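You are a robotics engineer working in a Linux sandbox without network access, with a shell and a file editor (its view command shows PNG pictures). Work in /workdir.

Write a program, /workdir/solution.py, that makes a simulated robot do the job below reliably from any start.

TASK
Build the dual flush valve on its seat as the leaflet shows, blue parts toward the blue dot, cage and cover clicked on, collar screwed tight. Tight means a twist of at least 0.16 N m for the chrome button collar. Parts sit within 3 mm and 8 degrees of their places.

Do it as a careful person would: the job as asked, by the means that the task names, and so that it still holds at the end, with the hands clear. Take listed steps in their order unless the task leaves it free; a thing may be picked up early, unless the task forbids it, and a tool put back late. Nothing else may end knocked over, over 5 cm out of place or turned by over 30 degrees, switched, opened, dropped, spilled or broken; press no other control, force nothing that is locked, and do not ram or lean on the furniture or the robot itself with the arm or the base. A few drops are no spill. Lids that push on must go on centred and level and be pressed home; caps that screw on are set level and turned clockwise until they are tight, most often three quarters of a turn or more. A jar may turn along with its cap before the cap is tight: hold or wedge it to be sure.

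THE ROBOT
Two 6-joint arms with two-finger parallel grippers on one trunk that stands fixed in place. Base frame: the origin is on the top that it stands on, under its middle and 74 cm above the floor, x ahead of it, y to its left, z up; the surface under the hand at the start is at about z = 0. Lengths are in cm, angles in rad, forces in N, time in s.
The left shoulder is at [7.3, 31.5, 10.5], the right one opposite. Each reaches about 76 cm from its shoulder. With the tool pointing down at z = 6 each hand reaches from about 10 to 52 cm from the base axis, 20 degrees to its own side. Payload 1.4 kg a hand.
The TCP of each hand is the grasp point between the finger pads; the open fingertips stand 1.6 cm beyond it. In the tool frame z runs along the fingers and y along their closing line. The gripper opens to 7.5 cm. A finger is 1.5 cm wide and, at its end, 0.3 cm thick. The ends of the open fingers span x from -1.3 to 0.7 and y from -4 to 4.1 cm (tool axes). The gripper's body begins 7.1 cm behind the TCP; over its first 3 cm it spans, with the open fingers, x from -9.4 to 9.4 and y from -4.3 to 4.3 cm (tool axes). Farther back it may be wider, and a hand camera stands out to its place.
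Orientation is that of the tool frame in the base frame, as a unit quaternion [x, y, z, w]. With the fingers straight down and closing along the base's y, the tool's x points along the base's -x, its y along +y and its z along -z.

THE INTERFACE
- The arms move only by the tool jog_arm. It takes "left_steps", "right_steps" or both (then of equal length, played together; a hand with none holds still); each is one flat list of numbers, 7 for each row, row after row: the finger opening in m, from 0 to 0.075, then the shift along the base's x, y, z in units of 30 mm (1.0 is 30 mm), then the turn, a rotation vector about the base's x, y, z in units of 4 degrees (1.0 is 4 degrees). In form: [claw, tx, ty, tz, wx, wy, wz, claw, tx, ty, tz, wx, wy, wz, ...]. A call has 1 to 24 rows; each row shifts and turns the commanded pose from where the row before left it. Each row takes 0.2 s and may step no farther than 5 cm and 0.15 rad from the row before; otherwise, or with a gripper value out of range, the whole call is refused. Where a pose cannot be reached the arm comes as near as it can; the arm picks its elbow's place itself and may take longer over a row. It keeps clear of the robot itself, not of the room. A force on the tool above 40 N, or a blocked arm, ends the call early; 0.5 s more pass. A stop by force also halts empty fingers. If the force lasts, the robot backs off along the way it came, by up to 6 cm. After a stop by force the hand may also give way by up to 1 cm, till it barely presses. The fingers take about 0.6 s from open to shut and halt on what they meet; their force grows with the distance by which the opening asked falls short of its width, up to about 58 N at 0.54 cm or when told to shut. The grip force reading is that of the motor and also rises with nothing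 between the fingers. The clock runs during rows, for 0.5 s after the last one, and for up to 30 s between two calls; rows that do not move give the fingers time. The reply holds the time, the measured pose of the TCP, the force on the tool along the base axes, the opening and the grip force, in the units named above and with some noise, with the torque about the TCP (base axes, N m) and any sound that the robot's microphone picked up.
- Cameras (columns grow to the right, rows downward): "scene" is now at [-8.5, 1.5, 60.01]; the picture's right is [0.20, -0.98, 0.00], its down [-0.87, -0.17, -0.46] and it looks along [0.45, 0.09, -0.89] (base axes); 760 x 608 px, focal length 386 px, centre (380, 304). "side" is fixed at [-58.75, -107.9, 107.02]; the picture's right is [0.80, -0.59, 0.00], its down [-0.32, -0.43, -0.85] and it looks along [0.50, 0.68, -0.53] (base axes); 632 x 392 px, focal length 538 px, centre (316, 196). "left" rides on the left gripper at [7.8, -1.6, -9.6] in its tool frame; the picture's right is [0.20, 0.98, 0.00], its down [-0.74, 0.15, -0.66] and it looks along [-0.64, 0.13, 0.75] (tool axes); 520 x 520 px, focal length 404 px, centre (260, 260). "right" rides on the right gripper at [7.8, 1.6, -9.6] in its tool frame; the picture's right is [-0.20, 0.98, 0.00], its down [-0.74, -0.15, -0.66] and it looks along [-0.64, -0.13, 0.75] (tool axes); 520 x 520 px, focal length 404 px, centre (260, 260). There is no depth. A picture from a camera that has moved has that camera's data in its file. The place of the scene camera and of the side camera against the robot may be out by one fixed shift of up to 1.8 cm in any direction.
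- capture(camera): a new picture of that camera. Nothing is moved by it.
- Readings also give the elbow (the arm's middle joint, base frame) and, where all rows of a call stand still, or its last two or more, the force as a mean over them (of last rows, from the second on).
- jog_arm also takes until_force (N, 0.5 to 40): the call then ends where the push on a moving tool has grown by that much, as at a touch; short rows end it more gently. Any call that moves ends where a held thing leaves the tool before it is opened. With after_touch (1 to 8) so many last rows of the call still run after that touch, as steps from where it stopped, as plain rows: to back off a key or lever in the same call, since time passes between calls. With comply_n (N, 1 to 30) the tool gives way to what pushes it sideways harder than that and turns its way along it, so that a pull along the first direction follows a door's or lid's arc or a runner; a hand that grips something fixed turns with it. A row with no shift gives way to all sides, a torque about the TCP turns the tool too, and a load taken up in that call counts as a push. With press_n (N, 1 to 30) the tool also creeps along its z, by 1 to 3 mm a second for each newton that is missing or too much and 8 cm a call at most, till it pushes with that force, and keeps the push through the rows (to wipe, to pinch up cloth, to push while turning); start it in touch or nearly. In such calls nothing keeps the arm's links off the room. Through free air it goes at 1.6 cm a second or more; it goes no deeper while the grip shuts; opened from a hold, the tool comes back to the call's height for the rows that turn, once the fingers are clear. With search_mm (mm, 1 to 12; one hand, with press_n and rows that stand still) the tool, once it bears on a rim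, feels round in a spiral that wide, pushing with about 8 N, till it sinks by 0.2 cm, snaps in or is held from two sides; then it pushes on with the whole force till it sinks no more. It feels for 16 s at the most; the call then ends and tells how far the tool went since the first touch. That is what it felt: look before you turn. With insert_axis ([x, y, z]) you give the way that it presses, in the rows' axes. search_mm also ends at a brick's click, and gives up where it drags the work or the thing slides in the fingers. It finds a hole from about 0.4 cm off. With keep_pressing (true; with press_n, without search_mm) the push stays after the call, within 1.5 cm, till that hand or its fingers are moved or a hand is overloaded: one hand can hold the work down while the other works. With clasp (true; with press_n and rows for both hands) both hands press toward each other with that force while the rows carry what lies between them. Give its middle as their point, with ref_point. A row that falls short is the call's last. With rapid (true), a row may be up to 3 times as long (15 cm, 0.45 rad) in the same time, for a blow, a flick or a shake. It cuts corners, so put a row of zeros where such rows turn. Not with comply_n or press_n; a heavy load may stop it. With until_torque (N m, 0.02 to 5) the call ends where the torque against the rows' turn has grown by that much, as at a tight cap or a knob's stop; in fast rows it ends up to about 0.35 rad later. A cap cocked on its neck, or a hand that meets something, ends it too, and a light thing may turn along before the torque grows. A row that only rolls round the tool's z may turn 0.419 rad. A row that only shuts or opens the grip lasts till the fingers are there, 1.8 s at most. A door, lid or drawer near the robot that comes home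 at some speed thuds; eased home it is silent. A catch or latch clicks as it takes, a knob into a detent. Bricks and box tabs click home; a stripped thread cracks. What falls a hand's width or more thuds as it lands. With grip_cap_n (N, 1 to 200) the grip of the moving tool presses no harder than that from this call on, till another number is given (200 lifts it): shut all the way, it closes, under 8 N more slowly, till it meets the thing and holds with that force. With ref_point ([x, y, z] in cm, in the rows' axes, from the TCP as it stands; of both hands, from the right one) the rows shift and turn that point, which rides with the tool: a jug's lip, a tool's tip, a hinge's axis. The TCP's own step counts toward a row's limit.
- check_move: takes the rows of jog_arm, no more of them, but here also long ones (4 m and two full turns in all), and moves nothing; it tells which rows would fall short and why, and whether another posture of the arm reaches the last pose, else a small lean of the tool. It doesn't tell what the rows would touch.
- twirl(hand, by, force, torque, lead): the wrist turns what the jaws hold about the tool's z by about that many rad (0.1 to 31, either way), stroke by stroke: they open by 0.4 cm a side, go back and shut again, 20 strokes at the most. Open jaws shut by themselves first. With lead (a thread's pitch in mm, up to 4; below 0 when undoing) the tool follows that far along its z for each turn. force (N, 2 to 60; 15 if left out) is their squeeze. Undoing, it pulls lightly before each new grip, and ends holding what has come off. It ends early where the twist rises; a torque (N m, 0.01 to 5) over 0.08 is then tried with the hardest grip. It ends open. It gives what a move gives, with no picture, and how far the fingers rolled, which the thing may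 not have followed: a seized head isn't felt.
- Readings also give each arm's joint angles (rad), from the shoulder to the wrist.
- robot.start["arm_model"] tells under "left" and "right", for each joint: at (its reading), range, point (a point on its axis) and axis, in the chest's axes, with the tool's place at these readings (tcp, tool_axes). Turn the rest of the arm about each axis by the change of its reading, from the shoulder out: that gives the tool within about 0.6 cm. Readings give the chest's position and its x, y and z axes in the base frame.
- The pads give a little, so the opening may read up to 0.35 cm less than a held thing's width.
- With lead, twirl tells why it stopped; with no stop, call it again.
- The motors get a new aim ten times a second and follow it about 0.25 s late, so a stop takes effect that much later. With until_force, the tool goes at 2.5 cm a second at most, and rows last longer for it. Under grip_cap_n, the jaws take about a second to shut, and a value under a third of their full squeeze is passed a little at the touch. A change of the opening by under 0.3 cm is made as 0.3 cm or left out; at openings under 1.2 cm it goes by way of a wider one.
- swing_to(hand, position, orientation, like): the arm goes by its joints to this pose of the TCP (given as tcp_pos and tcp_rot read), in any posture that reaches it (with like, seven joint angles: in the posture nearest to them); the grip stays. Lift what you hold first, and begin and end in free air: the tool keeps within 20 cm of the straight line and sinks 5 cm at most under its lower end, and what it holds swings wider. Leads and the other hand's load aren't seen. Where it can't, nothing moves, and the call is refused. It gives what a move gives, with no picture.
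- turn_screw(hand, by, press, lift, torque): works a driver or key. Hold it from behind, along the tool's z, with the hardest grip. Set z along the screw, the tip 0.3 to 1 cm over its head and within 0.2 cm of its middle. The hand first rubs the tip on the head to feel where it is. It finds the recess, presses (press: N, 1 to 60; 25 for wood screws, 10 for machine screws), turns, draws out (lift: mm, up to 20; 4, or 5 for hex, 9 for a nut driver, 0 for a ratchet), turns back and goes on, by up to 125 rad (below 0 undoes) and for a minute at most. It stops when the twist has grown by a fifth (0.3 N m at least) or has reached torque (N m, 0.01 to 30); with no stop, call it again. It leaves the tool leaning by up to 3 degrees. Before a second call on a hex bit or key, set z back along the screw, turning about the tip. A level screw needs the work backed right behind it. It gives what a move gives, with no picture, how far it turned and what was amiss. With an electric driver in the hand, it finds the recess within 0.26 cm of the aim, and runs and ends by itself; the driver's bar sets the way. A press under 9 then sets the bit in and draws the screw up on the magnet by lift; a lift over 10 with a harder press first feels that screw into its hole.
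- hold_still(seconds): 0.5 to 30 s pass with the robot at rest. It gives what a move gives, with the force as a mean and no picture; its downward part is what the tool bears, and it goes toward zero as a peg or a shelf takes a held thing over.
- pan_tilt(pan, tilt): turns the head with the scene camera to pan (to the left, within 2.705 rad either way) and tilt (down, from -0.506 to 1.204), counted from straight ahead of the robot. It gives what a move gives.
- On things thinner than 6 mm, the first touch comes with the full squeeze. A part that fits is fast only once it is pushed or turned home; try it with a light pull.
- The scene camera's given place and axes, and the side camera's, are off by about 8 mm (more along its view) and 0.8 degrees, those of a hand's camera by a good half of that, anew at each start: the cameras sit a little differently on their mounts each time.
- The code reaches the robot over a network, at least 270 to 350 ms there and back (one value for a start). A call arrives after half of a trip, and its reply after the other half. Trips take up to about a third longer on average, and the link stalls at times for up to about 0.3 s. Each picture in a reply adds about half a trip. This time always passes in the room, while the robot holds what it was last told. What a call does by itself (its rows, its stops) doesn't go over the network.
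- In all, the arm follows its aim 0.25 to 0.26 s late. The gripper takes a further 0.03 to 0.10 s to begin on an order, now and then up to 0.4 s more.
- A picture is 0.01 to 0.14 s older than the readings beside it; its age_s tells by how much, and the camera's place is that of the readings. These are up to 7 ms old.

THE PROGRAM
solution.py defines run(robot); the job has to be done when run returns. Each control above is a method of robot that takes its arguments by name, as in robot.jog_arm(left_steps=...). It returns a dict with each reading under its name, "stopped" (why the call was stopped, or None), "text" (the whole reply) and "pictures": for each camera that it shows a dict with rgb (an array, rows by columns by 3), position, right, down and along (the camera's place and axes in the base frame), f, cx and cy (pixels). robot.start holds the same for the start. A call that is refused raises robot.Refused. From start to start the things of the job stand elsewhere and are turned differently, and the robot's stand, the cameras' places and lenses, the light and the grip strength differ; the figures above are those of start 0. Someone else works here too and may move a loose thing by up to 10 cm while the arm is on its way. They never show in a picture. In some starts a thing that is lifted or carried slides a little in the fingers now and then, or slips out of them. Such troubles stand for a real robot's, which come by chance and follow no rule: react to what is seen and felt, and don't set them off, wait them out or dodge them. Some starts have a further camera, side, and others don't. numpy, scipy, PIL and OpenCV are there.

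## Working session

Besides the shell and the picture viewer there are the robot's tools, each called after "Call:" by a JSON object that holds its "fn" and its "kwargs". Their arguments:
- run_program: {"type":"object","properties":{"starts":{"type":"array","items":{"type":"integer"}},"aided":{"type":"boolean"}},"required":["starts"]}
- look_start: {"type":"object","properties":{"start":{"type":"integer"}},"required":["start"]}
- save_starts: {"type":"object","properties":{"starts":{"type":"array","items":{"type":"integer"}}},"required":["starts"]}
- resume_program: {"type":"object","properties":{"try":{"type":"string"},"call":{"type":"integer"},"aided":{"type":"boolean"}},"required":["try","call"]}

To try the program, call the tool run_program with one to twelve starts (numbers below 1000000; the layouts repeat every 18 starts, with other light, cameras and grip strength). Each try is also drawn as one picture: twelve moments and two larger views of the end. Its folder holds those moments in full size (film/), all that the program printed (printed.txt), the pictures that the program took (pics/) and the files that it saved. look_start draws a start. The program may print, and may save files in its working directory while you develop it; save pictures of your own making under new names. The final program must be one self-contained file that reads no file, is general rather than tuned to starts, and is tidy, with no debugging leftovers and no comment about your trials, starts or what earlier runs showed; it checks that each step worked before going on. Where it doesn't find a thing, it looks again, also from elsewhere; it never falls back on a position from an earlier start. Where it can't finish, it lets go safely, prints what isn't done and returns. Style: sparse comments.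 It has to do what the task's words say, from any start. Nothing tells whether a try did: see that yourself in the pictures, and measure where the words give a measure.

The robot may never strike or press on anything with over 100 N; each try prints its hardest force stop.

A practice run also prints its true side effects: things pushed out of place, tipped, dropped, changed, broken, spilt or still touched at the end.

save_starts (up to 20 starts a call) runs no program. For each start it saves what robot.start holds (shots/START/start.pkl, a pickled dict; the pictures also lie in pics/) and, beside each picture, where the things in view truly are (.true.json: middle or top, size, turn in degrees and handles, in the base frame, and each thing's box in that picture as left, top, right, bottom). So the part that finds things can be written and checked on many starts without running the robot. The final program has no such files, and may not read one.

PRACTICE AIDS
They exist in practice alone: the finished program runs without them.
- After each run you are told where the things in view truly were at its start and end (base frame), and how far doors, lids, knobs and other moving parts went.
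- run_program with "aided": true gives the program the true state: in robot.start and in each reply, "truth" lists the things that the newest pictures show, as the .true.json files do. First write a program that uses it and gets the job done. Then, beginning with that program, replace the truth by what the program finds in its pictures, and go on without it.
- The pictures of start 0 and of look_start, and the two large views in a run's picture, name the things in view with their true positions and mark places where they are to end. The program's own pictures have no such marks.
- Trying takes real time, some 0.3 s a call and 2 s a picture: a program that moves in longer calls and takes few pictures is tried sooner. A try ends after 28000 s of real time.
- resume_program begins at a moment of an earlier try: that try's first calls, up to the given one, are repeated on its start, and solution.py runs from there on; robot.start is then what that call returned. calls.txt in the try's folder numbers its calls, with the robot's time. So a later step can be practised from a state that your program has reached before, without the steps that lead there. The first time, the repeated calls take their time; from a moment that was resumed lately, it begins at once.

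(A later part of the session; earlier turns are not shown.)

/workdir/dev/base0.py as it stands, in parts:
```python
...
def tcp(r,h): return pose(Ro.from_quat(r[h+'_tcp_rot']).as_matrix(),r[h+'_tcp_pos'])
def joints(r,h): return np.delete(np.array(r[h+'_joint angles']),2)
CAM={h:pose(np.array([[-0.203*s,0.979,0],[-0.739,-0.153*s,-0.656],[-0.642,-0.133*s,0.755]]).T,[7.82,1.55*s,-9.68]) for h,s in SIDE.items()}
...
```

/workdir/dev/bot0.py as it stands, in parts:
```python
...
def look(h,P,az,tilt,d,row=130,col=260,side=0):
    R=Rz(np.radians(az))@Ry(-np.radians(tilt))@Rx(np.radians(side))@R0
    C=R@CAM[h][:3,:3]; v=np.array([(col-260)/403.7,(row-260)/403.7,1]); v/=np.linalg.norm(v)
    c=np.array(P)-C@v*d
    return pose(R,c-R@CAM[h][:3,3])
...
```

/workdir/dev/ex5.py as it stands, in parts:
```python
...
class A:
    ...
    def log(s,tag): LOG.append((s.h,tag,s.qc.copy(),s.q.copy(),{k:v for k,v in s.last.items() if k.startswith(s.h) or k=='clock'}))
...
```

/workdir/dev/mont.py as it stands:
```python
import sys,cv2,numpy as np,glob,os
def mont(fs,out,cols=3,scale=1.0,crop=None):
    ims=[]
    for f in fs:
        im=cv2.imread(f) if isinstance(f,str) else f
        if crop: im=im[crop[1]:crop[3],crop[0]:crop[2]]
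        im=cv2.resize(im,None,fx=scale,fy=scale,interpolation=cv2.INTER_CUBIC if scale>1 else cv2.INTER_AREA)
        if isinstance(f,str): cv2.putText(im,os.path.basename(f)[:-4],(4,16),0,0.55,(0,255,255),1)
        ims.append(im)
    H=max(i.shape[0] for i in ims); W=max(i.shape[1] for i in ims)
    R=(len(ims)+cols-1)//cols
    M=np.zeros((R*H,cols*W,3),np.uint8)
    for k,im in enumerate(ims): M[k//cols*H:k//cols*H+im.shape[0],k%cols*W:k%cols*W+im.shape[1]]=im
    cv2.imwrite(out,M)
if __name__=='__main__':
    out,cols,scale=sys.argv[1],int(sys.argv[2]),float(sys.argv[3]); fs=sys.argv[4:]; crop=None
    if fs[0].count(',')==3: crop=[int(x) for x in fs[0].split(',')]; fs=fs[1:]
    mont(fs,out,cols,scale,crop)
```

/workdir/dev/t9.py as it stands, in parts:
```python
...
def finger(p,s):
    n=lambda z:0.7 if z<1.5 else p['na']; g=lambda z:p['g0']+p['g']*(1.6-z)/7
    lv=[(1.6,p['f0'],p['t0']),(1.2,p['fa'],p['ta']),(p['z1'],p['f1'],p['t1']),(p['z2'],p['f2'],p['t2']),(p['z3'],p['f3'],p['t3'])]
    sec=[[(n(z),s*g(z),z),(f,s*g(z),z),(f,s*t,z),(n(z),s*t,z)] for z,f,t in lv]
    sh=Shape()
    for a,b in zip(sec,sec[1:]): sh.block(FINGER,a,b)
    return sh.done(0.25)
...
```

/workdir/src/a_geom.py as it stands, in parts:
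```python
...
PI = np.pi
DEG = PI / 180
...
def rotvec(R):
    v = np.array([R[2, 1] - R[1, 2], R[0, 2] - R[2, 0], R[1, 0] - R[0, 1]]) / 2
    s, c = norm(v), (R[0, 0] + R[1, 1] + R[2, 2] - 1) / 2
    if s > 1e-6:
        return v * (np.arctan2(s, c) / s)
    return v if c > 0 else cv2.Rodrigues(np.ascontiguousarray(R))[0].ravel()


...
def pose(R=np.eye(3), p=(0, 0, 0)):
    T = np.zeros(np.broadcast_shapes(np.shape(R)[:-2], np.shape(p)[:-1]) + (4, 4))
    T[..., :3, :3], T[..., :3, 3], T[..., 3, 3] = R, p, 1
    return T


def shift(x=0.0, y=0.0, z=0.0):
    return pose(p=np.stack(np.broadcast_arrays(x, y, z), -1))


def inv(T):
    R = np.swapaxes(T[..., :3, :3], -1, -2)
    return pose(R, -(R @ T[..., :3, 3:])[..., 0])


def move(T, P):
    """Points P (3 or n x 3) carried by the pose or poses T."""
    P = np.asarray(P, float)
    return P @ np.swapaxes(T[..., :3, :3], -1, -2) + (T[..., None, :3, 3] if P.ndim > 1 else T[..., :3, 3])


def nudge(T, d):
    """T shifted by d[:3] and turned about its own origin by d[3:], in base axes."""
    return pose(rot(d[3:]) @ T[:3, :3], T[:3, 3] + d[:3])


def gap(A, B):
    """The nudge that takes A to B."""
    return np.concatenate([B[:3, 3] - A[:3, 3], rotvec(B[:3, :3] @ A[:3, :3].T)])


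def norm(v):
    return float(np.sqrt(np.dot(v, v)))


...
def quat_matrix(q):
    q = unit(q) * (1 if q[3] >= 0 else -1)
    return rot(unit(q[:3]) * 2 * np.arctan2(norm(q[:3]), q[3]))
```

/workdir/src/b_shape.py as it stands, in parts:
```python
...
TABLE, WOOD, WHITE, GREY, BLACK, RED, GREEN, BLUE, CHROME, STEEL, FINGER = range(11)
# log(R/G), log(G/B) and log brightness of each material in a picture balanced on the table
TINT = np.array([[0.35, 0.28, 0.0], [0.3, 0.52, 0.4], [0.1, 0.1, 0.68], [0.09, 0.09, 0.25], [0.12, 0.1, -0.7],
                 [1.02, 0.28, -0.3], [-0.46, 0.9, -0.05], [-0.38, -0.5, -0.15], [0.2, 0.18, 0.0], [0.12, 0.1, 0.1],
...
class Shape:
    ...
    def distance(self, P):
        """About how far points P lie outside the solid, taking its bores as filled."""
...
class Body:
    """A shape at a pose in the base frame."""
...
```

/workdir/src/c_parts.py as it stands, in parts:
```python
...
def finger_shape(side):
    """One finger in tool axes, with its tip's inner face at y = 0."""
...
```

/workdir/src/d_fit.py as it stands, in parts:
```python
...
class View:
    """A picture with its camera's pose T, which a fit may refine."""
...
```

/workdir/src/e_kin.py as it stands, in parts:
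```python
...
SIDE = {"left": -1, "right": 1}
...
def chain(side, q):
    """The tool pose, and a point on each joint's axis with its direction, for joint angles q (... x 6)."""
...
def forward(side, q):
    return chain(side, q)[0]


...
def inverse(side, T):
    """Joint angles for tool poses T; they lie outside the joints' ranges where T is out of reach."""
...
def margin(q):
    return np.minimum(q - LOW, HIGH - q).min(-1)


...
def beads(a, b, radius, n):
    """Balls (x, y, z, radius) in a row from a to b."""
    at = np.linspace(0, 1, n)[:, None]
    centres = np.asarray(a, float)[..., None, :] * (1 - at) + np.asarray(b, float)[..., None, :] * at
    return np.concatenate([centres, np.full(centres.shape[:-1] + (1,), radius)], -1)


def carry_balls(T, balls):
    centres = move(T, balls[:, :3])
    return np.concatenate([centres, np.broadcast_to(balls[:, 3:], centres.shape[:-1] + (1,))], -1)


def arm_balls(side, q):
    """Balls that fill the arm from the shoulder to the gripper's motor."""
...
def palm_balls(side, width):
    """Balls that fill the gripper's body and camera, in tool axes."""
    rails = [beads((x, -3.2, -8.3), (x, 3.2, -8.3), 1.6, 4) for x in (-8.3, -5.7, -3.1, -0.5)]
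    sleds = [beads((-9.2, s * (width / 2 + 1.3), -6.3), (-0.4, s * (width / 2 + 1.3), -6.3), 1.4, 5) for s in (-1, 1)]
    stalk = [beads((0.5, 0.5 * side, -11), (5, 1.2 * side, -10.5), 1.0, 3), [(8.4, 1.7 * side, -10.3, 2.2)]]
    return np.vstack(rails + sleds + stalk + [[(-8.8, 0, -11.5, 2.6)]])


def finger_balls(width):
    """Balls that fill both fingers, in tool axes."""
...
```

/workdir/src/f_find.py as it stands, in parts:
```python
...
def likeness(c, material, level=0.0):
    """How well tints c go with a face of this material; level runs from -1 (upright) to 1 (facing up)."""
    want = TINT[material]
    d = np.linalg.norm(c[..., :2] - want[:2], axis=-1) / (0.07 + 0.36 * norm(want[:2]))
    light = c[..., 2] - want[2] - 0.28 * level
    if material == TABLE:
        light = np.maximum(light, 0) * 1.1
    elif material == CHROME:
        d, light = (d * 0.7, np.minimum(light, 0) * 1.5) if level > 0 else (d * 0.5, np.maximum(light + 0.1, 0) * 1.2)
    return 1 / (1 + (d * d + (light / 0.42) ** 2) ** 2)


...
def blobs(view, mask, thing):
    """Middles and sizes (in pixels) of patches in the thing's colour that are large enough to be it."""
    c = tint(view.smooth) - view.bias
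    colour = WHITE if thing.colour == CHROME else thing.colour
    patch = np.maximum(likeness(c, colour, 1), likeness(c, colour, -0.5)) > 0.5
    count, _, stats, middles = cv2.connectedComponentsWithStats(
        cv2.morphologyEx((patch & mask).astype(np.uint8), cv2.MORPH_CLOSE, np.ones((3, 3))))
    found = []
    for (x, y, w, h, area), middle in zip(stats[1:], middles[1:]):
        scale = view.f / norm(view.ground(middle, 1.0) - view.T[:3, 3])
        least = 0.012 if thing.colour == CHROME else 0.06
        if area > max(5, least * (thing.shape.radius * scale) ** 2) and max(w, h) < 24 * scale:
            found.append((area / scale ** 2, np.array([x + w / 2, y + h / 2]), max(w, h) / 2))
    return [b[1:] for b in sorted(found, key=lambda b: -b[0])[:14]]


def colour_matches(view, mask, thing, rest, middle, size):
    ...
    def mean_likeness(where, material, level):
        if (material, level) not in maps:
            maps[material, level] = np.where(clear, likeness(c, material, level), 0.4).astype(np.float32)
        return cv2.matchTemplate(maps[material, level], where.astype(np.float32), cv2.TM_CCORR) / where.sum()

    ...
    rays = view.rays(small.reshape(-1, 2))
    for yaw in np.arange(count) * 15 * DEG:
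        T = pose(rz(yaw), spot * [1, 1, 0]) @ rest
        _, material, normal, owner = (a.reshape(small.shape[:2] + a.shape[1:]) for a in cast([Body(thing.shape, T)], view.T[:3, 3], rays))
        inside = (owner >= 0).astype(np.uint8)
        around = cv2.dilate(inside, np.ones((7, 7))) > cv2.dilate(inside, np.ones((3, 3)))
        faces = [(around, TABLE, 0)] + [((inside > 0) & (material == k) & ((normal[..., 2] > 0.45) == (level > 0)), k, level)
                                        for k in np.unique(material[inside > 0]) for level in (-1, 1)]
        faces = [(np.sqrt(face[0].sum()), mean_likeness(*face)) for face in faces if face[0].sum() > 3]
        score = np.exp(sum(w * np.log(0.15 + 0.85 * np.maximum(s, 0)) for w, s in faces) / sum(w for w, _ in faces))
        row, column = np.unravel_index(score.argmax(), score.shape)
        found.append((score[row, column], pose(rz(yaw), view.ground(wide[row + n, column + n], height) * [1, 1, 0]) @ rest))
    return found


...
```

```bash
cd /workdir && cat > src/g_arm.py <<'EOF'
# ---------------------------------------------------------------- moving an arm

FINGERS = {side: finger_shape(side) for side in (-1, 1)}
# The joints' friction (as half their dead band), stiffness and usual zero errors, in rad and N m.
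PLAY = np.array([6.5, 11, 10, 9, 8, 6]) / 1e3
STIFFNESS = np.array([80, 90, 85, 9, 10, 10])
ZERO_ERROR = {"left": np.array([0, -7, -11, 9, 18, 6]) / 1e3, "right": np.array([-7, -1, -25, 20, -17, -56]) / 1e3}


class Trouble(Exception):
    """A step did not go as planned; it may be tried again after a new look."""


def windup(side, q, force):
    """How far the soft joints must be commanded past q for the tool to push straight down with force."""
    _, points, axes = chain(side, q)
    lever = forward(side, q)[..., None, :3, 3] - points
    return -force * np.cross(axes, lever)[..., 2] / 100 / STIFFNESS


class Arm:
    """One arm. Its poses and joint angles are the true ones, as far as the calibration tells them."""

    def __init__(self, robot, name):
        self.robot, self.name, self.side = robot, name, SIDE[name]
        self.zero_error = ZERO_ERROR[name]
        self.read(robot.start)
        self.aim, self.target, self.opening = self.reading, self.q, min(self.width, 7.5)
        self.given_mount = inv(self.reading) @ View(robot.start["pictures"][name]).T
        self.mount = self.given_mount
        self.held = self.grip = None
        self.squeeze = 200

    def read(self, reply):
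        self.reading = pose(quat_matrix(reply[self.name + "_tcp_rot"]), reply[self.name + "_tcp_pos"])
        self.width = reply[self.name + "_gripper_width"]
        self.force = np.array(reply.get(self.name + "_mean force", reply[self.name + "_wrist_force"]))
        self.torque = np.array(reply[self.name + "_wrist_torque"])
        self.sound = reply["text"].lower()

    @property
    def q(self):
        return inverse(self.side, self.reading) + self.zero_error

    @property
    def T(self):
        return forward(self.side, self.q)

    @property
    def aimed(self):
        return forward(self.side, self.target)

    def fingers(self):
        return [Body(FINGERS[s], self.T @ shift(y=s * self.width / 2)) for s in (-1, 1)]

    def picture(self):
        picture = self.robot.capture(camera=self.name)["pictures"][self.name]
        view = View(picture)
        self.reading = view.T @ inv(self.given_mount)
        view.T, view.arm, view.joints = self.T @ self.mount, self, inverse(self.side, self.reading)
        view.screens = [(finger.shape, inv(view.T) @ finger.T) for finger in self.fingers()]
        return view

    def play(self, poses):
        """Commands the poses, one to a row."""
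        steps, at = [], self.aim
        for T in poses:
            d = gap(at, T)
            n = int(max(norm(d[:3]) / 4.8, norm(d[3:]) / 0.145)) + 1
            steps, at = steps + [d / n] * n, T
        for k in range(0, len(steps), 24):
            rows = [np.r_[self.opening / 100, d[:3] / 3, d[3:] / (4 * DEG)] for d in steps[k:k + 24]]
            reply = self.robot.jog_arm(**{self.name + "_steps": np.concatenate(rows).tolist()}, grip_cap_n=self.squeeze)
            self.read(reply)
            if reply["stopped"] or "out of reach" in reply["text"]:
                self.aim, self.target = self.reading, self.q
                raise Trouble(f"the {self.name} arm stopped short ({reply['stopped'] or 'out of reach'})")
        self.aim = at

    def follow(self, path, free=False):
        """Runs through joint angles, each joint led by its friction; in free air the lag that is left is learnt."""
        path = np.asarray(path)
        lead = PLAY * np.clip(np.diff(np.vstack([self.target, path]), axis=0) / 3e-4, -1, 1)
        commands = path - self.zero_error + lead
        travel = path[-1] - np.vstack([self.target, path])[-min(6, len(path) + 1)]
        self.play(forward(self.side, np.vstack([commands, commands[-1]])))
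        self.target = path[-1]
        miss = self.q - self.target
        if free:
            share = 1.0 if np.abs(miss).max() > 0.03 else 0.5 * (travel * lead[-1] > 0.015 * PLAY)
            self.aim = forward(self.side, commands[-1] + share * miss)

    def swing(self, corners):
        """Moves through free air, straight in joint angles from corner to corner."""
        path = []
        for a, b in zip([self.target] + list(corners), corners):
            T = forward(self.side, np.linspace(a, b, 9))
            moves = np.array([gap(A, B) for A, B in zip(T, T[1:])])
            length, turn = np.linalg.norm(moves.reshape(-1, 2, 3), axis=2).sum(0)
            t = np.linspace(0, 1, int(max(length / 3, turn / 0.1, np.abs(b - a).max() / 0.1)) + 3)[1:, None]
            path += list(a + (b - a) * (t - 0.6 * np.sin(2 * PI * t) / (2 * PI)))
        self.follow(path, free=True)

    def slide(self, T, pace=1.0):
        """Moves the tool straight to T, by pace at each row."""
        d = gap(self.aimed, T)
        n = int(max(norm(d[:3]), 20 * norm(d[3:])) / pace) + 1
        path = inverse(self.side, np.array([nudge(self.aimed, d * t) for t in np.linspace(0, 1, n + 1)[1:]]))
        if margin(path).min() < min(0.04, margin(self.target)):
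            raise Trouble(f"the {self.name} arm cannot reach that far")
        self.follow(path)

    def settle(self, T, within=0.06, tries=3):
        """Comes to T precisely, with every joint arriving the way that it will turn when the tool goes down."""
        q = inverse(self.side, T)
        if margin(q) < 0.04:
            raise Trouble(f"the {self.name} arm cannot reach that far")
        down = inverse(self.side, shift(z=-1.2) @ T) - q
        run_up = np.where(down < -1e-6, -1, 1) * np.clip(np.abs(down), 0.02, 0.04)
        for _ in range(tries):
            self.follow([q - run_up, q - run_up, q - run_up / 2, q - run_up / 6, q], free=True)
            if norm(gap(self.T, T)[:3]) < within:
                break

    def press(self, force):
        """Pushes straight down with about this force where the tool stands; 0 ends the push."""
        start = inverse(self.side, self.aim)
        wound = windup(self.side, self.target, force)
        end = self.target - self.zero_error + wound + PLAY * np.clip(wound / PLAY, -1, 1)
        path = np.linspace(start, end, int(np.abs(end - start).max() / 0.02) + 2)[1:]
        self.play(forward(self.side, np.vstack([path, end, end])))

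    def jaws(self, opening, squeeze=200):
        self.opening, self.squeeze = float(np.clip(opening, 0, 7.5)), squeeze
        self.play([self.aim] * 2)
EOF
cat > src/h_world.py <<'EOF'
# ---------------------------------------------------------------- keeping clear

POST = np.vstack([beads((0, 0, -1), (0, 0, 3), 5.5, 2), beads((0, 0, 7), (-14, 0, 45), 3.0, 10),
                  beads((-14, 0, 50), (-9, 0, 59), 7.0, 2)])
POSTURES = np.array([(-0.25, 1.5, 1.2), (-0.9, 2.1, 1.0), (-0.6, 1.5, 1.2)])


def base_balls(side):
    return np.vstack([beads((6, -30 * side, 1), (6, -30 * side, 9), 4.6, 3),
                      beads((6, -37 * side, -3), (6, -23 * side, -3), 4.6, 6)])


def ball_gaps(balls, others):
    """The least distance from each set of balls (... x n x 4) to the others."""
    a, b = balls[..., :3], others[:, :3]
    d = np.sqrt(np.maximum((a * a).sum(-1)[..., None] + (b * b).sum(-1) - 2 * a @ b.T, 0))
    return (d - balls[..., 3:] - others[:, 3]).min((-1, -2))


def robot_balls(arm, q, width=None):
    """Balls that fill the arm, the gripper's body and, more roughly, the fingers."""
    width = arm.width if width is None else width
    fingers = [beads((x, s * (width / 2 + 0.5), z), (-1, s * (width / 2 + 0.8), -4), 1.1, 4)
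               for s in (-1, 1) for x, z in ((0, 0.8), (-5, -4))]
    hand = carry_balls(forward(arm.side, q), np.vstack([palm_balls(arm.side, width)] + fingers))
    return np.concatenate([arm_balls(arm.side, q), hand], -2)


class World:
    """The arms and the things on the table, and the room between them."""

    def __init__(self, robot, things):
        self.robot, self.things = robot, things
        self.arms = [Arm(robot, name) for name in SIDE]

    def other(self, arm):
        return self.arms[arm is self.arms[0]]

    def standing(self, *but):
        held = [arm.held for arm in self.arms]
        return [t for t in self.things if t.T is not None and t not in but and t not in held]

    def gaps(self, balls, but=()):
        """The least distance from each set of balls to the table and to the things on it."""
        flat = balls.reshape(-1, 4)
        d = flat[:, 2] - flat[:, 3]
        for thing in self.standing(*but):
            reach = thing.shape.radius + thing.doubt + 2.5 + flat[:, 3]
            k = np.flatnonzero(((flat[:, :3] - thing.middle()) ** 2).sum(1) < reach ** 2)
            if len(k):
                local = move(inv(thing.T), flat[k, :3])
                d[k] = np.minimum(d[k], thing.shape.distance(local) - flat[k, 3] - thing.doubt)
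        return d.reshape(balls.shape[:-1]).min(-1)

    def room(self, arm, q, width, but=(), other=False):
        """How much room the arm has at joint angles q (n x 6); its bulky parts count as larger than they are."""
        bulk = robot_balls(arm, q, width)
        fine = np.concatenate([bulk[:, 2:-16] + [0, 0, 0, 0.4], carry_balls(forward(arm.side, q), finger_balls(width))], 1)
        room = self.gaps(fine, but)
        room = np.minimum(room, ball_gaps(bulk, np.vstack([POST, base_balls(-arm.side)])) - 1.5)
        room = np.minimum(room, ball_gaps(bulk[:, 14:], base_balls(arm.side)) - 1.5)
        upper = bulk[:, None, :7, :3] - bulk[:, 19:, None, :3]
        room = np.minimum(room, (np.linalg.norm(upper, axis=-1) - bulk[:, 19:, None, 3]).min((1, 2)) - 5.5)
        if other:
            other = self.other(arm)
            room = np.minimum(room, ball_gaps(bulk, robot_balls(other, other.q)) - 3.0)
        return room

    def route(self, arm, goal, high=9.0):
        """Corners of a way in joint angles to goal that keeps clear, and high between its ends, or None."""
        start, load = arm.target, None
        width = arm.width if arm.held else arm.opening
        if arm.held:
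            points = arm.held.shape.points
            points = move(arm.grip, points[::len(points) // 50 + 1])
            load = np.c_[points, np.full(len(points), 0.2)]

        def survey(q):
            T = forward(arm.side, q)
            room = self.room(arm, q, width, other=True)
            if load is not None:
                balls = carry_balls(T, load)
                room = np.minimum(room, np.minimum(self.gaps(balls), ball_gaps(balls, POST)))
            return T[:, :3, 3], room

        ends, end_room = survey(np.array([start, goal]))
        known = {}

        def clear(a, b):
            key = a.tobytes() + b.tobytes()
            if key not in known:
                at, room = survey(np.linspace(a, b, int(np.abs(b - a).max() / 0.05) + 3))
                away = at[:, None] - ends
                need = np.minimum((end_room - 0.15 + 0.2 * np.linalg.norm(away, axis=2)).min(1), 1.5)
                floor = (ends[:, 2] - 1 + 0.4 * np.maximum(np.linalg.norm(away[..., :2], axis=2) - 4, 0)).min(1)
                known[key] = (room >= need).all() and (at[:, 2] >= np.minimum(floor, high + 1.6)).all()
            return known[key]

        def lifted(q):
            return [q] + [q + share * np.r_[0, posture - q[1:4], 0, 0] for posture in POSTURES for share in (0.3, 0.6, 1)]

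        def length(way):
            return sum(np.abs(b - a).max() + 0.3 * norm(b - a) + 0.3 for a, b in zip(way, way[1:]))

        ways = [[start] + [q for q in (a, b) if q is not start and q is not goal] + [goal]
                for a in lifted(start) for b in lifted(goal)]
        random = np.random.default_rng(0)
        for _ in range(150):
            middle = start + random.random() * (goal - start) + random.normal(0, 0.35, 6) - [0, 0.3, 0.1, 0.1, 0, 0]
            if margin(middle) > 0.1:
                ways += [[start, middle, goal], [start, lifted(start)[1], middle, lifted(goal)[1], goal]]
        for way in sorted(ways, key=length):
            if all(clear(a, b) for a, b in zip(way, way[1:])):
                return way[1:]
        return self.route(arm, goal, 0.0) if high else None

    def go(self, arm, goal):
        """Takes the arm to the joint angles goal, after getting the other one out of its way if need be."""
        way = None
        if self.room(arm, goal[None], arm.opening, other=True)[0] > min(1.5, self.room(arm, goal[None], arm.opening)[0]) - 1e-6:
            way = self.route(arm, goal)
        if way is None:
            self.park(self.other(arm))
            way = self.route(arm, goal)
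        if way is None:
            raise Trouble(f"no clear way for the {arm.name} arm")
        arm.swing(way)

    def park(self, arm, heading=100):
        goal = np.r_[-heading * DEG, POSTURES[1], PI / 2, 0]
        if np.abs(goal - arm.target).max() > 0.05:
            way = self.route(arm, goal)
            if way is None:
                raise Trouble(f"no clear way to park the {arm.name} arm")
            arm.swing(way)
EOF
cd dev && python3 -c "
from lib import *
for p in [(-0.25,1.5,1.2),(-0.9,2.1,1.0),(-0.6,1.5,1.2)]:
    T,pts,_=chain(1,np.r_[0,p,PI/2,0]); print(T[:3,3],T[:3,2],pts[2],pts[3])
import json
for k in range(18):
    st=pickle.load(open(f'../shots/{k}/start.pkl','rb')); p=st['pictures']['scene']
    C=inv(pose(quat_matrix(st['left_tcp_rot']),st['left_tcp_pos']))@View(st['pictures']['left']).T
    print(k,st['head pan, tilt'],p['position'],p['f'],st['left_tcp_pos'],st['right_tcp_pos'],C[:3,3],st['pictures']['left']['f'])
"; cat ../runs/005_start10/printed.txt | head -30; grep -n "reach" -r ../runs/*/printed.txt | head
```

```text
[ 34.76 -30.    28.18] [ 0.64  0.   -0.77] [  1.47 -30.    36.08] [ 22.83 -30.    49.5 ]
[ 24.82 -30.    23.68] [ 0.81  0.   -0.59] [-12.68 -30.    26.91] [  7.98 -30.    41.38]
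[ 27.08 -30.    36.29] [ 0.86  0.   -0.5 ] [ -6.91 -30.    32.29] [  8.56 -30.    52.22]
0 [0.199, 1.096] [-8.5   1.5  60.01] 385.5 [21.05, 51.59, 12.47] [39.73, -29.43, 12.51] [ 7.74 -1.51 -9.68] 403.7
1 [-0.302, 1.028] [-8.12 -2.46 60.55] 364.3 [39.84, 29.47, 11.59] [39.8, -29.5, 12.1] [ 7.84 -1.47 -9.65] 403.7
2 [-0.255, 1.042] [-8.12 -2.05 60.44] 351.3 [39.84, 29.45, 12.16] [39.55, -29.47, 12.5] [ 7.87 -1.75 -9.66] 403.7
3 [-0.035, 1.002] [-7.52 -0.29 60.76] 360.9 [39.81, 29.46, 11.52] [39.91, -29.45, 12.03] [ 7.83 -1.52 -9.66] 403.7
4 [0.086, 1.141] [-8.81  0.62 59.67] 293.9 [39.91, 29.49, 11.94] [39.92, -29.46, 12.46] [ 7.78 -1.78 -9.68] 403.7
5 [0.129, 1.098] [-8.44  0.98 59.99] 383.4 [39.77, 29.44, 11.62] [39.95, -29.43, 12.15] [ 7.86 -1.52 -9.67] 403.7
6 [0.234, 1.045] [-8.12  1.87 60.4 ] 388.3 [18.68, 52.88, 11.53] [39.91, -29.49, 12.07] [ 7.86 -1.47 -9.67] 403.7
7 [0.023, 1.049] [-7.93  0.17 60.38] 288.9 [39.76, 29.46, 11.6] [39.82, -29.48, 12.11] [ 7.93 -1.66 -9.65] 403.7
8 [0.351, 0.916] [-7.37  3.15 61.52] 290.9 [39.67, 29.44, 11.52] [39.76, -29.49, 12.04] [ 7.79 -1.76 -9.69] 403.7
9 [-0.215, 1.126] [-8.81 -1.57 59.78] 315.2 [39.97, 29.42, 10.49] [39.44, -29.56, 12.71] [ 7.76 -1.49 -9.68] 403.7
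10 [-0.005, 1.054] [-7.97 -0.03 60.33] 379.6 [39.78, 29.4, 11.82] [39.54, -29.45, 12.38] [ 7.92 -1.58 -9.67] 403.7
11 [-0.572, 0.99] [-8.77 -4.66 60.88] 376.8 [39.83, 29.45, 13.27] [16.09, -54.18, 12.72] [ 7.92 -1.57 -9.7 ] 403.7
12 [0.169, 1.141] [-8.9   1.21 59.67] 326.5 [40.07, 29.41, 11.41] [39.92, -29.52, 12.09] [ 7.99 -1.67 -9.68] 403.7
13 [-0.01, 1.054] [-7.97 -0.09 60.33] 363.5 [39.72, 29.47, 12.86] [39.62, -29.54, 13.04] [ 7.91 -1.72 -9.69] 403.7
14 [0.26, 1.004] [-7.82  2.17 60.75] 369.2 [39.52, 29.43, 12.14] [39.98, -29.47, 12.62] [ 7.84 -1.78 -9.68] 403.7
15 [0.232, 1.1] [-8.6   1.75 59.98] 339.4 [39.86, 29.45, 11.54] [39.81, -29.51, 12.02] [ 7.68 -1.63 -9.69] 403.7
16 [-0.126, 0.92] [-6.9  -1.14 61.49] 327.7 [39.79, 29.45, 10.86] [40.02, -29.51, 12.05] [ 7.81 -1.77 -9.69] 403.7
17 [0.414, 1.066] [-8.76  3.18 60.22] 349.5 [39.56, 29.45, 12.09] [39.83, -29.53, 12.06] [ 7.86 -1.41 -9.69] 403.7
SHORT None ['right hand out of reach, approached as far as the arm can: row 2 (row 2: joint 4 at its end (1 is at the shoulder); short by 0.7 cm and 0.0 rad)']
SHORT None ['right hand out of reach, approached as far as the arm can: row 12 (row 12: joint 4 at its end (1 is at the shoulder); short by 0.4 cm and 0.035 rad)']
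../runs/003_start5/printed.txt:70:left hand would fall short: row 1 (row 1: joint 4 at its end (1 is at the shoulder); short by 14.5 cm and 0.0 rad; no clear posture reaches the last pose from here; it does with the tool turned by [0.0, -0.524, 0.0] rad about the base axes)
../runs/005_start10/printed.txt:1:SHORT None ['right hand out of reach, approached as far as the arm can: row 2 (row 2: joint 4 at its end (1 is at the shoulder); short by 0.7 cm and 0.0 rad)']
../runs/005_start10/printed.txt:2:SHORT None ['right hand out of reach, approached as far as the arm can: row 12 (row 12: joint 4 at its end (1 is at the shoulder); short by 0.4 cm and 0.035 rad)']
../runs/005_start13/printed.txt:1:SHORT None ['left hand out of reach, approached as far as the arm can: row 2 (row 2: joint 4 at its end (1 is at the shoulder); short by 0.7 cm and 0.0 rad)']
../runs/005_start13/printed.txt:2:SHORT None ['left hand out of reach, approached as far as the arm can: row 12 (row 12: joint 4 at its end (1 is at the shoulder); short by 0.5 cm and 0.035 rad)']
../runs/005_start13/printed.txt:3:SHORT None ['right hand out of reach, approached as far as the arm can: row 2 (row 2: joint 4 at its end (1 is at the shoulder); short by 0.9 cm and 0.0 rad)']
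../runs/005_start13/printed.txt:4:SHORT None ['right hand out of reach, approached as far as the arm can: row 3 (row 3: joint 4 at its end (1 is at the shoulder); short by 1.9 cm and 0.035 rad)']
../runs/006_start5/printed.txt:44:SHORT None ['left hand out of reach, approached as far as the arm can: row 5 (row 5: the arm would meet the other arm; short by 0.6 cm and 0.035 rad)']
../runs/006_start5/printed.txt:50:SHORT None ['left hand out of reach, approached as far as the arm can: row 2 (row 2: the arm would meet the other arm; short by 0.4 cm and 0.035 rad)']
../runs/006_start5/printed.txt:56:SHORT None ['left hand out of reach, approached as far as the arm can: row 2 (row 2: the arm would meet the other arm; short by 0.4 cm and 0.035 rad)']
```

View /workdir/start0/pics/000_side.png

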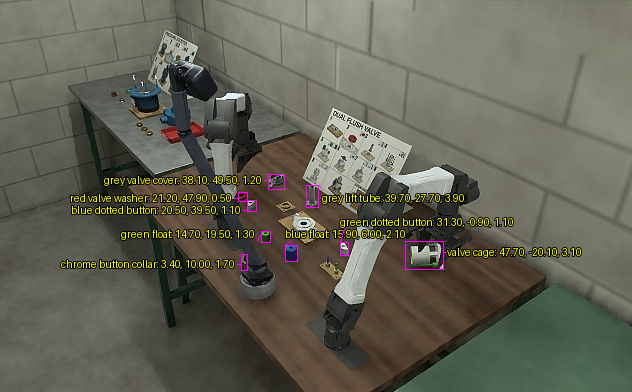

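```bash
cd /workdir/dev && python3 -c "
from lib import *
np.set_printoptions(precision=3)
import base0 as B
for run in ['006_start5','005_start10','005_start13']:
  S=pickle.load(open(f'../runs/{run}/shots.pkl','rb'))
  for h in SIDE:
    D=[];E=[]
    for s in S:
        if s['cam']!=h: continue
        st=s['state']; T=pose(quat_matrix(st[h+'_tcp_rot']),st[h+'_tcp_pos']); C=inv(T)@View(s['pic']).T
        J=forward(SIDE[h],B.joints(st,h)); 
        D.append(np.r_[C[:3,3],rotvec(C[:3,:3]@B.CAM[h][:3,:3].T)*1000]); C=inv(J)@View(s['pic']).T; E.append(np.r_[C[:3,3],rotvec(C[:3,:3]@B.CAM[h][:3,:3].T)*1000])
    print(run,h,len(D),np.mean(D,0),np.std(D,0),'| joints',np.mean(E,0),np.std(E,0))
for k in range(8):
    st=pickle.load(open(f'../shots/{k}/start.pkl','rb'))
    for h in SIDE:
        C=inv(forward(SIDE[h],B.joints(st,h)))@View(st['pictures'][h]).T
        print(k,h,C[:3,3],rotvec(C[:3,:3]@B.CAM[h][:3,:3].T)*1000, gap(forward(SIDE[h],B.joints(st,h)),B.tcp(st,h)))
print(B.CAM['right'][:3,:3], rotvec(B.CAM['right'][:3,:3]),rotvec(B.CAM['left'][:3,:3]))
"
```

```text
006_start5 left 21 [ 7.86 -1.58 -9.71 -0.16 -2.   -0.55] [0.02 0.07 0.03 1.15 1.29 0.79] | joints [ 7.88 -1.58 -9.72  0.37 -1.85 -0.53] [0.02 0.06 0.03 0.88 1.5  1.02]
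006_start5 right 10 [ 7.8   1.58 -9.67  1.11 -1.51 -0.06] [0.01 0.01 0.01 0.59 0.76 0.53] | joints [ 7.79  1.58 -9.68  1.06 -1.27 -0.67] [0.01 0.01 0.01 0.8  0.67 0.64]
005_start10 left 31 [ 7.91 -1.59 -9.69 -0.53 -0.99  1.88] [0.05 0.08 0.04 1.1  1.55 0.94] | joints [ 7.91 -1.59 -9.69 -0.59 -0.91  2.11] [0.05 0.09 0.04 1.13 1.63 1.01]
005_start10 right 28 [ 7.8   1.58 -9.67  0.36 -1.33  1.58] [0.05 0.04 0.04 1.29 1.33 0.85] | joints [ 7.8   1.58 -9.68  0.5  -1.25  1.65] [0.05 0.04 0.04 1.21 1.12 0.79]
005_start13 left 27 [ 7.85 -1.71 -9.68  0.13 -0.37  1.7 ] [0.08 0.06 0.03 1.3  0.89 1.19] | joints [ 7.85 -1.71 -9.69  0.28 -0.41  1.88] [0.08 0.05 0.03 1.17 1.16 1.15]
005_start13 right 17 [ 7.77  1.66 -9.67 -0.   -0.27  1.97] [0.04 0.06 0.03 0.89 1.12 0.7 ] | joints [ 7.77  1.66 -9.68  0.73 -0.58  2.22] [0.04 0.06 0.04 1.16 1.61 1.03]
0 left [ 7.75 -1.52 -9.69] [-2.42 -0.23  0.37] [ 0.01 -0.01  0.01  0.   -0.   -0.  ]
0 right [ 7.88  1.57 -9.7 ] [-1.8   0.46  0.27] [-0.02  0.02  0.02  0.    0.   -0.  ]
1 left [ 7.84 -1.47 -9.68] [ 0.66 -0.65 -0.22] [-0.04  0.02  0.01 -0.    0.    0.  ]
1 right [ 7.79  1.53 -9.74] [ 1.72 -3.94  2.16] [ 0.02 -0.01  0.04 -0.   -0.    0.  ]
2 left [ 7.85 -1.76 -9.68] [-0.64 -2.32 -2.01] [0.01 0.01 0.02 0.   0.   0.  ]
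2 right [ 7.86  1.68 -9.66] [ 0.1  -0.54  0.36] [-0.01 -0.   -0.   -0.    0.   -0.  ]
3 left [ 7.82 -1.5  -9.65] [-0.98 -2.16  1.05] [-0.01  0.02 -0.02  0.    0.   -0.  ]
3 right [ 7.82  1.59 -9.71] [-0.66 -3.84  0.41] [ 0.03  0.02  0.06 -0.   -0.    0.  ]
4 left [ 7.74 -1.76 -9.67] [ 0.32 -0.2  -2.01] [ 0.02  0.04 -0.02 -0.    0.    0.  ]
4 right [ 7.9   1.7  -9.69] [0.31 0.61 0.42] [-0.02  0.   -0.01 -0.   -0.   -0.  ]
5 left [ 7.86 -1.51 -9.68] [ 0.75 -0.38 -1.37] [-0.02  0.02  0.   -0.    0.    0.  ]
5 right [ 7.76  1.57 -9.69] [ 1.26 -1.34 -0.07] [ 0.01  0.01 -0.    0.    0.   -0.  ]
6 left [ 7.87 -1.52 -9.68] [ 0.22 -1.21 -0.4 ] [-0.01 -0.03  0.01 -0.   -0.    0.  ]
6 right [ 7.81  1.57 -9.68] [-0.25  0.04  1.7 ] [-0.01 -0.02  0.   -0.    0.   -0.  ]
7 left [ 7.94 -1.65 -9.64] [ 1.31 -0.8  -0.7 ] [-0.03 -0.   -0.01 -0.    0.   -0.  ]
7 right [ 7.81  1.65 -9.66] [ 2.3  -1.52 -0.62] [ 0.   -0.01  0.01 -0.    0.   -0.  ]
[[-0.2  -0.74 -0.64]
 [ 0.98 -0.15 -0.13]
 [ 0.   -0.66  0.76]] [-0.51 -0.63  1.69] [-0.6  -0.49  1.3 ]
```

```bash
cd /workdir && python3 - <<'EOF'
import re
p='src/b_shape.py'; s=open(p).read()
s=s.replace("[0.3, 0.52, 0.4], [0.1, 0.1, 0.68]","[0.29, 0.45, 0.3], [0.1, 0.1, 0.68]")
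open(p,'w').write(s)
p='src/f_find.py'; s=open(p).read()
s=s.replace("""    if material == TABLE:
        light = np.maximum(light, 0) * 1.1
""","""    if material == TABLE:
        light = np.maximum(light, 0) * 1.1
    elif material == WOOD:
        d, light = d * 1.6, light * 1.3
""")
s=s.replace("""    patch = np.maximum(likeness(c, colour, 1), likeness(c, colour, -0.5)) > 0.5
""","""    like = np.maximum(likeness(c, colour, 1), likeness(c, colour, -0.5))
    patch = like > (np.maximum(0.6, likeness(c, TABLE) + 0.2) if colour == WOOD else 0.5)
""")
s=s.replace("""        faces = [(np.sqrt(face[0].sum()), mean_likeness(*face)) for face in faces if face[0].sum() > 3]
        score = np.exp(sum(w * np.log(0.15 + 0.85 * np.maximum(s, 0)) for w, s in faces) / sum(w for w, _ in faces))
""","""        faces = [(np.sqrt(face[0].sum()) * (2.5 if face[1] in (BLUE, GREEN) else 1), mean_likeness(*face))
                 for face in faces if face[0].sum() > 3]
        score = np.exp(sum(w * np.log(0.1 + 0.9 * np.maximum(s, 0)) for w, s in faces) / sum(w for w, _ in faces))
""")
open(p,'w').write(s)
EOF
cd dev && python3 t15.py 0 1 2 3 4 5 6 7 8 9 10 11 12 13 14 15 16 17
```

```text
0 leaf 0.88 [56.24 24.43] seaat 0.55 stand 0.52 nesst 0.63 cagge 0.49 waser 0.00 bluat 0.58 great 0.64 bluon 0.49 greon 0.79 cover 0.63 tubbe 0.75 colar 0.62 3.2s
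1 leaf 0.64 [1.56 0.26 0.37] seaat 0.55 stand 0.49 nesst 0.65 cagge 0.43 waser 0.75 bluat 0.71 great 0.74 bluon 0.68 greon 0.37WRONG cover 0.68 tubbe 0.73 colar 0.55 3.5s
2 leaf 0.78 [0.92 0.17 0.83] seaat 0.64 stand 0.50 nesst 0.68 cagge 0.41 waser 0.73 bluat 0.73 great 0.74 bluon 0.75 greon 0.70 cover 0.70 tubbe 0.68 colar 0.51 3.3s
3 leaf 0.75 [-1.44 -0.54 -0.64] seaat 0.56 stand 0.42 nesst 0.65 cagge 0.51 waser 0.72 bluat 0.59 great 0.80 bluon 0.70 greon 0.58 cover 0.61 tubbe 0.74 colar 0.50 3.4s
4 leaf 0.64 [ 0.01  1.95 -0.38] seaat 0.49 stand 0.53 nesst 0.64 cagge 0.51 waser 0.78 bluat 0.55 great 0.78 bluon 0.56 greon 0.66 cover 0.70 tubbe 0.73 colar 0.50 3.6s
5 leaf 0.60 [ 1.25 -2.6   0.48] seaat 0.62 stand 0.50 nesst 0.60 cagge 0.46 waser 0.82 bluat 0.77 great 0.69 bluon 0.63 greon 0.80 cover 0.30WRONG tubbe 0.77 colar 0.44 3.8s
6 leaf 0.78 [66.2  21.36] seaat 0.60 stand 0.52 nesst 0.62 cagge 0.55 waser 0.69 bluat 0.67 great 0.78 bluon 0.76 greon 0.71 cover 0.66 tubbe 0.32WRONG colar 0.62 3.5s
7 leaf 0.84 [ 0.36 -0.6   1.08] seaat 0.54 stand 0.50 nesst 0.71 cagge 0.58 waser 0.73 bluat 0.71 great 0.79 bluon 0.69 greon 0.62 cover 0.56 tubbe 0.76 colar 0.53 3.5s
8 leaf 0.80 [1.42 0.91 0.45] seaat 0.51 stand 0.52 nesst 0.74 cagge 0.61 waser 0.81 bluat 0.69 great 0.79 bluon 0.45WRONG greon 0.43WRONG cover 0.55 tubbe 0.69 colar 0.55 3.5s
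9 leaf 0.80 [ 0.57  1.62 -0.26] seaat 0.49 stand 0.52 nesst 0.67 cagge 0.46 waser 0.78 bluat 0.39 great 0.00 bluon 0.54 greon 0.59 cover 0.61 tubbe 0.76 colar 0.49 3.2s
10 leaf 0.87 [ 0.2  -0.37 -0.38] seaat 0.63 stand 0.50 nesst 0.68 cagge 0.52 waser 0.82 bluat 0.73 great 0.77 bluon 0.69 greon 0.77 cover 0.73 tubbe 0.76 colar 0.62 3.6s
11 leaf 0.88 [ 63.69 -30.26] seaat 0.54 stand 0.29 nesst 0.70 cagge 0.15WRONG waser 0.78 bluat 0.66 great 0.00 bluon 0.55 greon 0.67 cover 0.69 tubbe 0.77 colar 0.64 3.2s
12 leaf 0.81 [ 0.99  0.02 -0.3 ] seaat 0.52 stand 0.50 nesst 0.62 cagge 0.40 waser 0.70 bluat 0.71 great 0.75 bluon 0.55 greon 0.67 cover 0.64 tubbe 0.76 colar 0.56 3.8s
13 leaf 0.94 [ 1.4  -0.58 -0.34] seaat 0.51 stand 0.52 nesst 0.67 cagge 0.54 waser 0.77 bluat 0.71 great 0.83 bluon 0.60 greon 0.60 cover 0.67 tubbe 0.81 colar 0.62 3.7s
14 leaf 0.56 [0.13 0.42 1.38] seaat 0.58 stand 0.53 nesst 0.62 cagge 0.44 waser 0.80 bluat 0.70 great 0.72 bluon 0.68 greon 0.75 cover 0.59 tubbe 0.74 colar 0.63 3.5s
15 leaf 0.83 [0.16 0.12 0.3 ] seaat 0.66 stand 0.53 nesst 0.72 cagge 0.52 waser 0.76 bluat 0.45 great 0.78 bluon 0.60 greon 0.71 cover 0.32WRONG tubbe 0.73 colar 0.51 2.9s
16 leaf 0.76 [1.87 2.18 0.85] seaat 0.54 stand 0.50 nesst 0.66 cagge 0.70 waser 0.80 bluat 0.57 great 0.79 bluon 0.54 greon 0.50WRONG cover 0.63 tubbe 0.69 colar 0.29 3.2s
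17 leaf 0.78 [-2.79 -1.21 -0.59] seaat 0.51 stand 0.49 nesst 0.66 cagge 0.40 waser 0.79 bluat 0.64 great 0.76 bluon 0.47WRONG greon 0.67 cover 0.35WRONG tubbe 0.56 colar 0.61 3.0s
```

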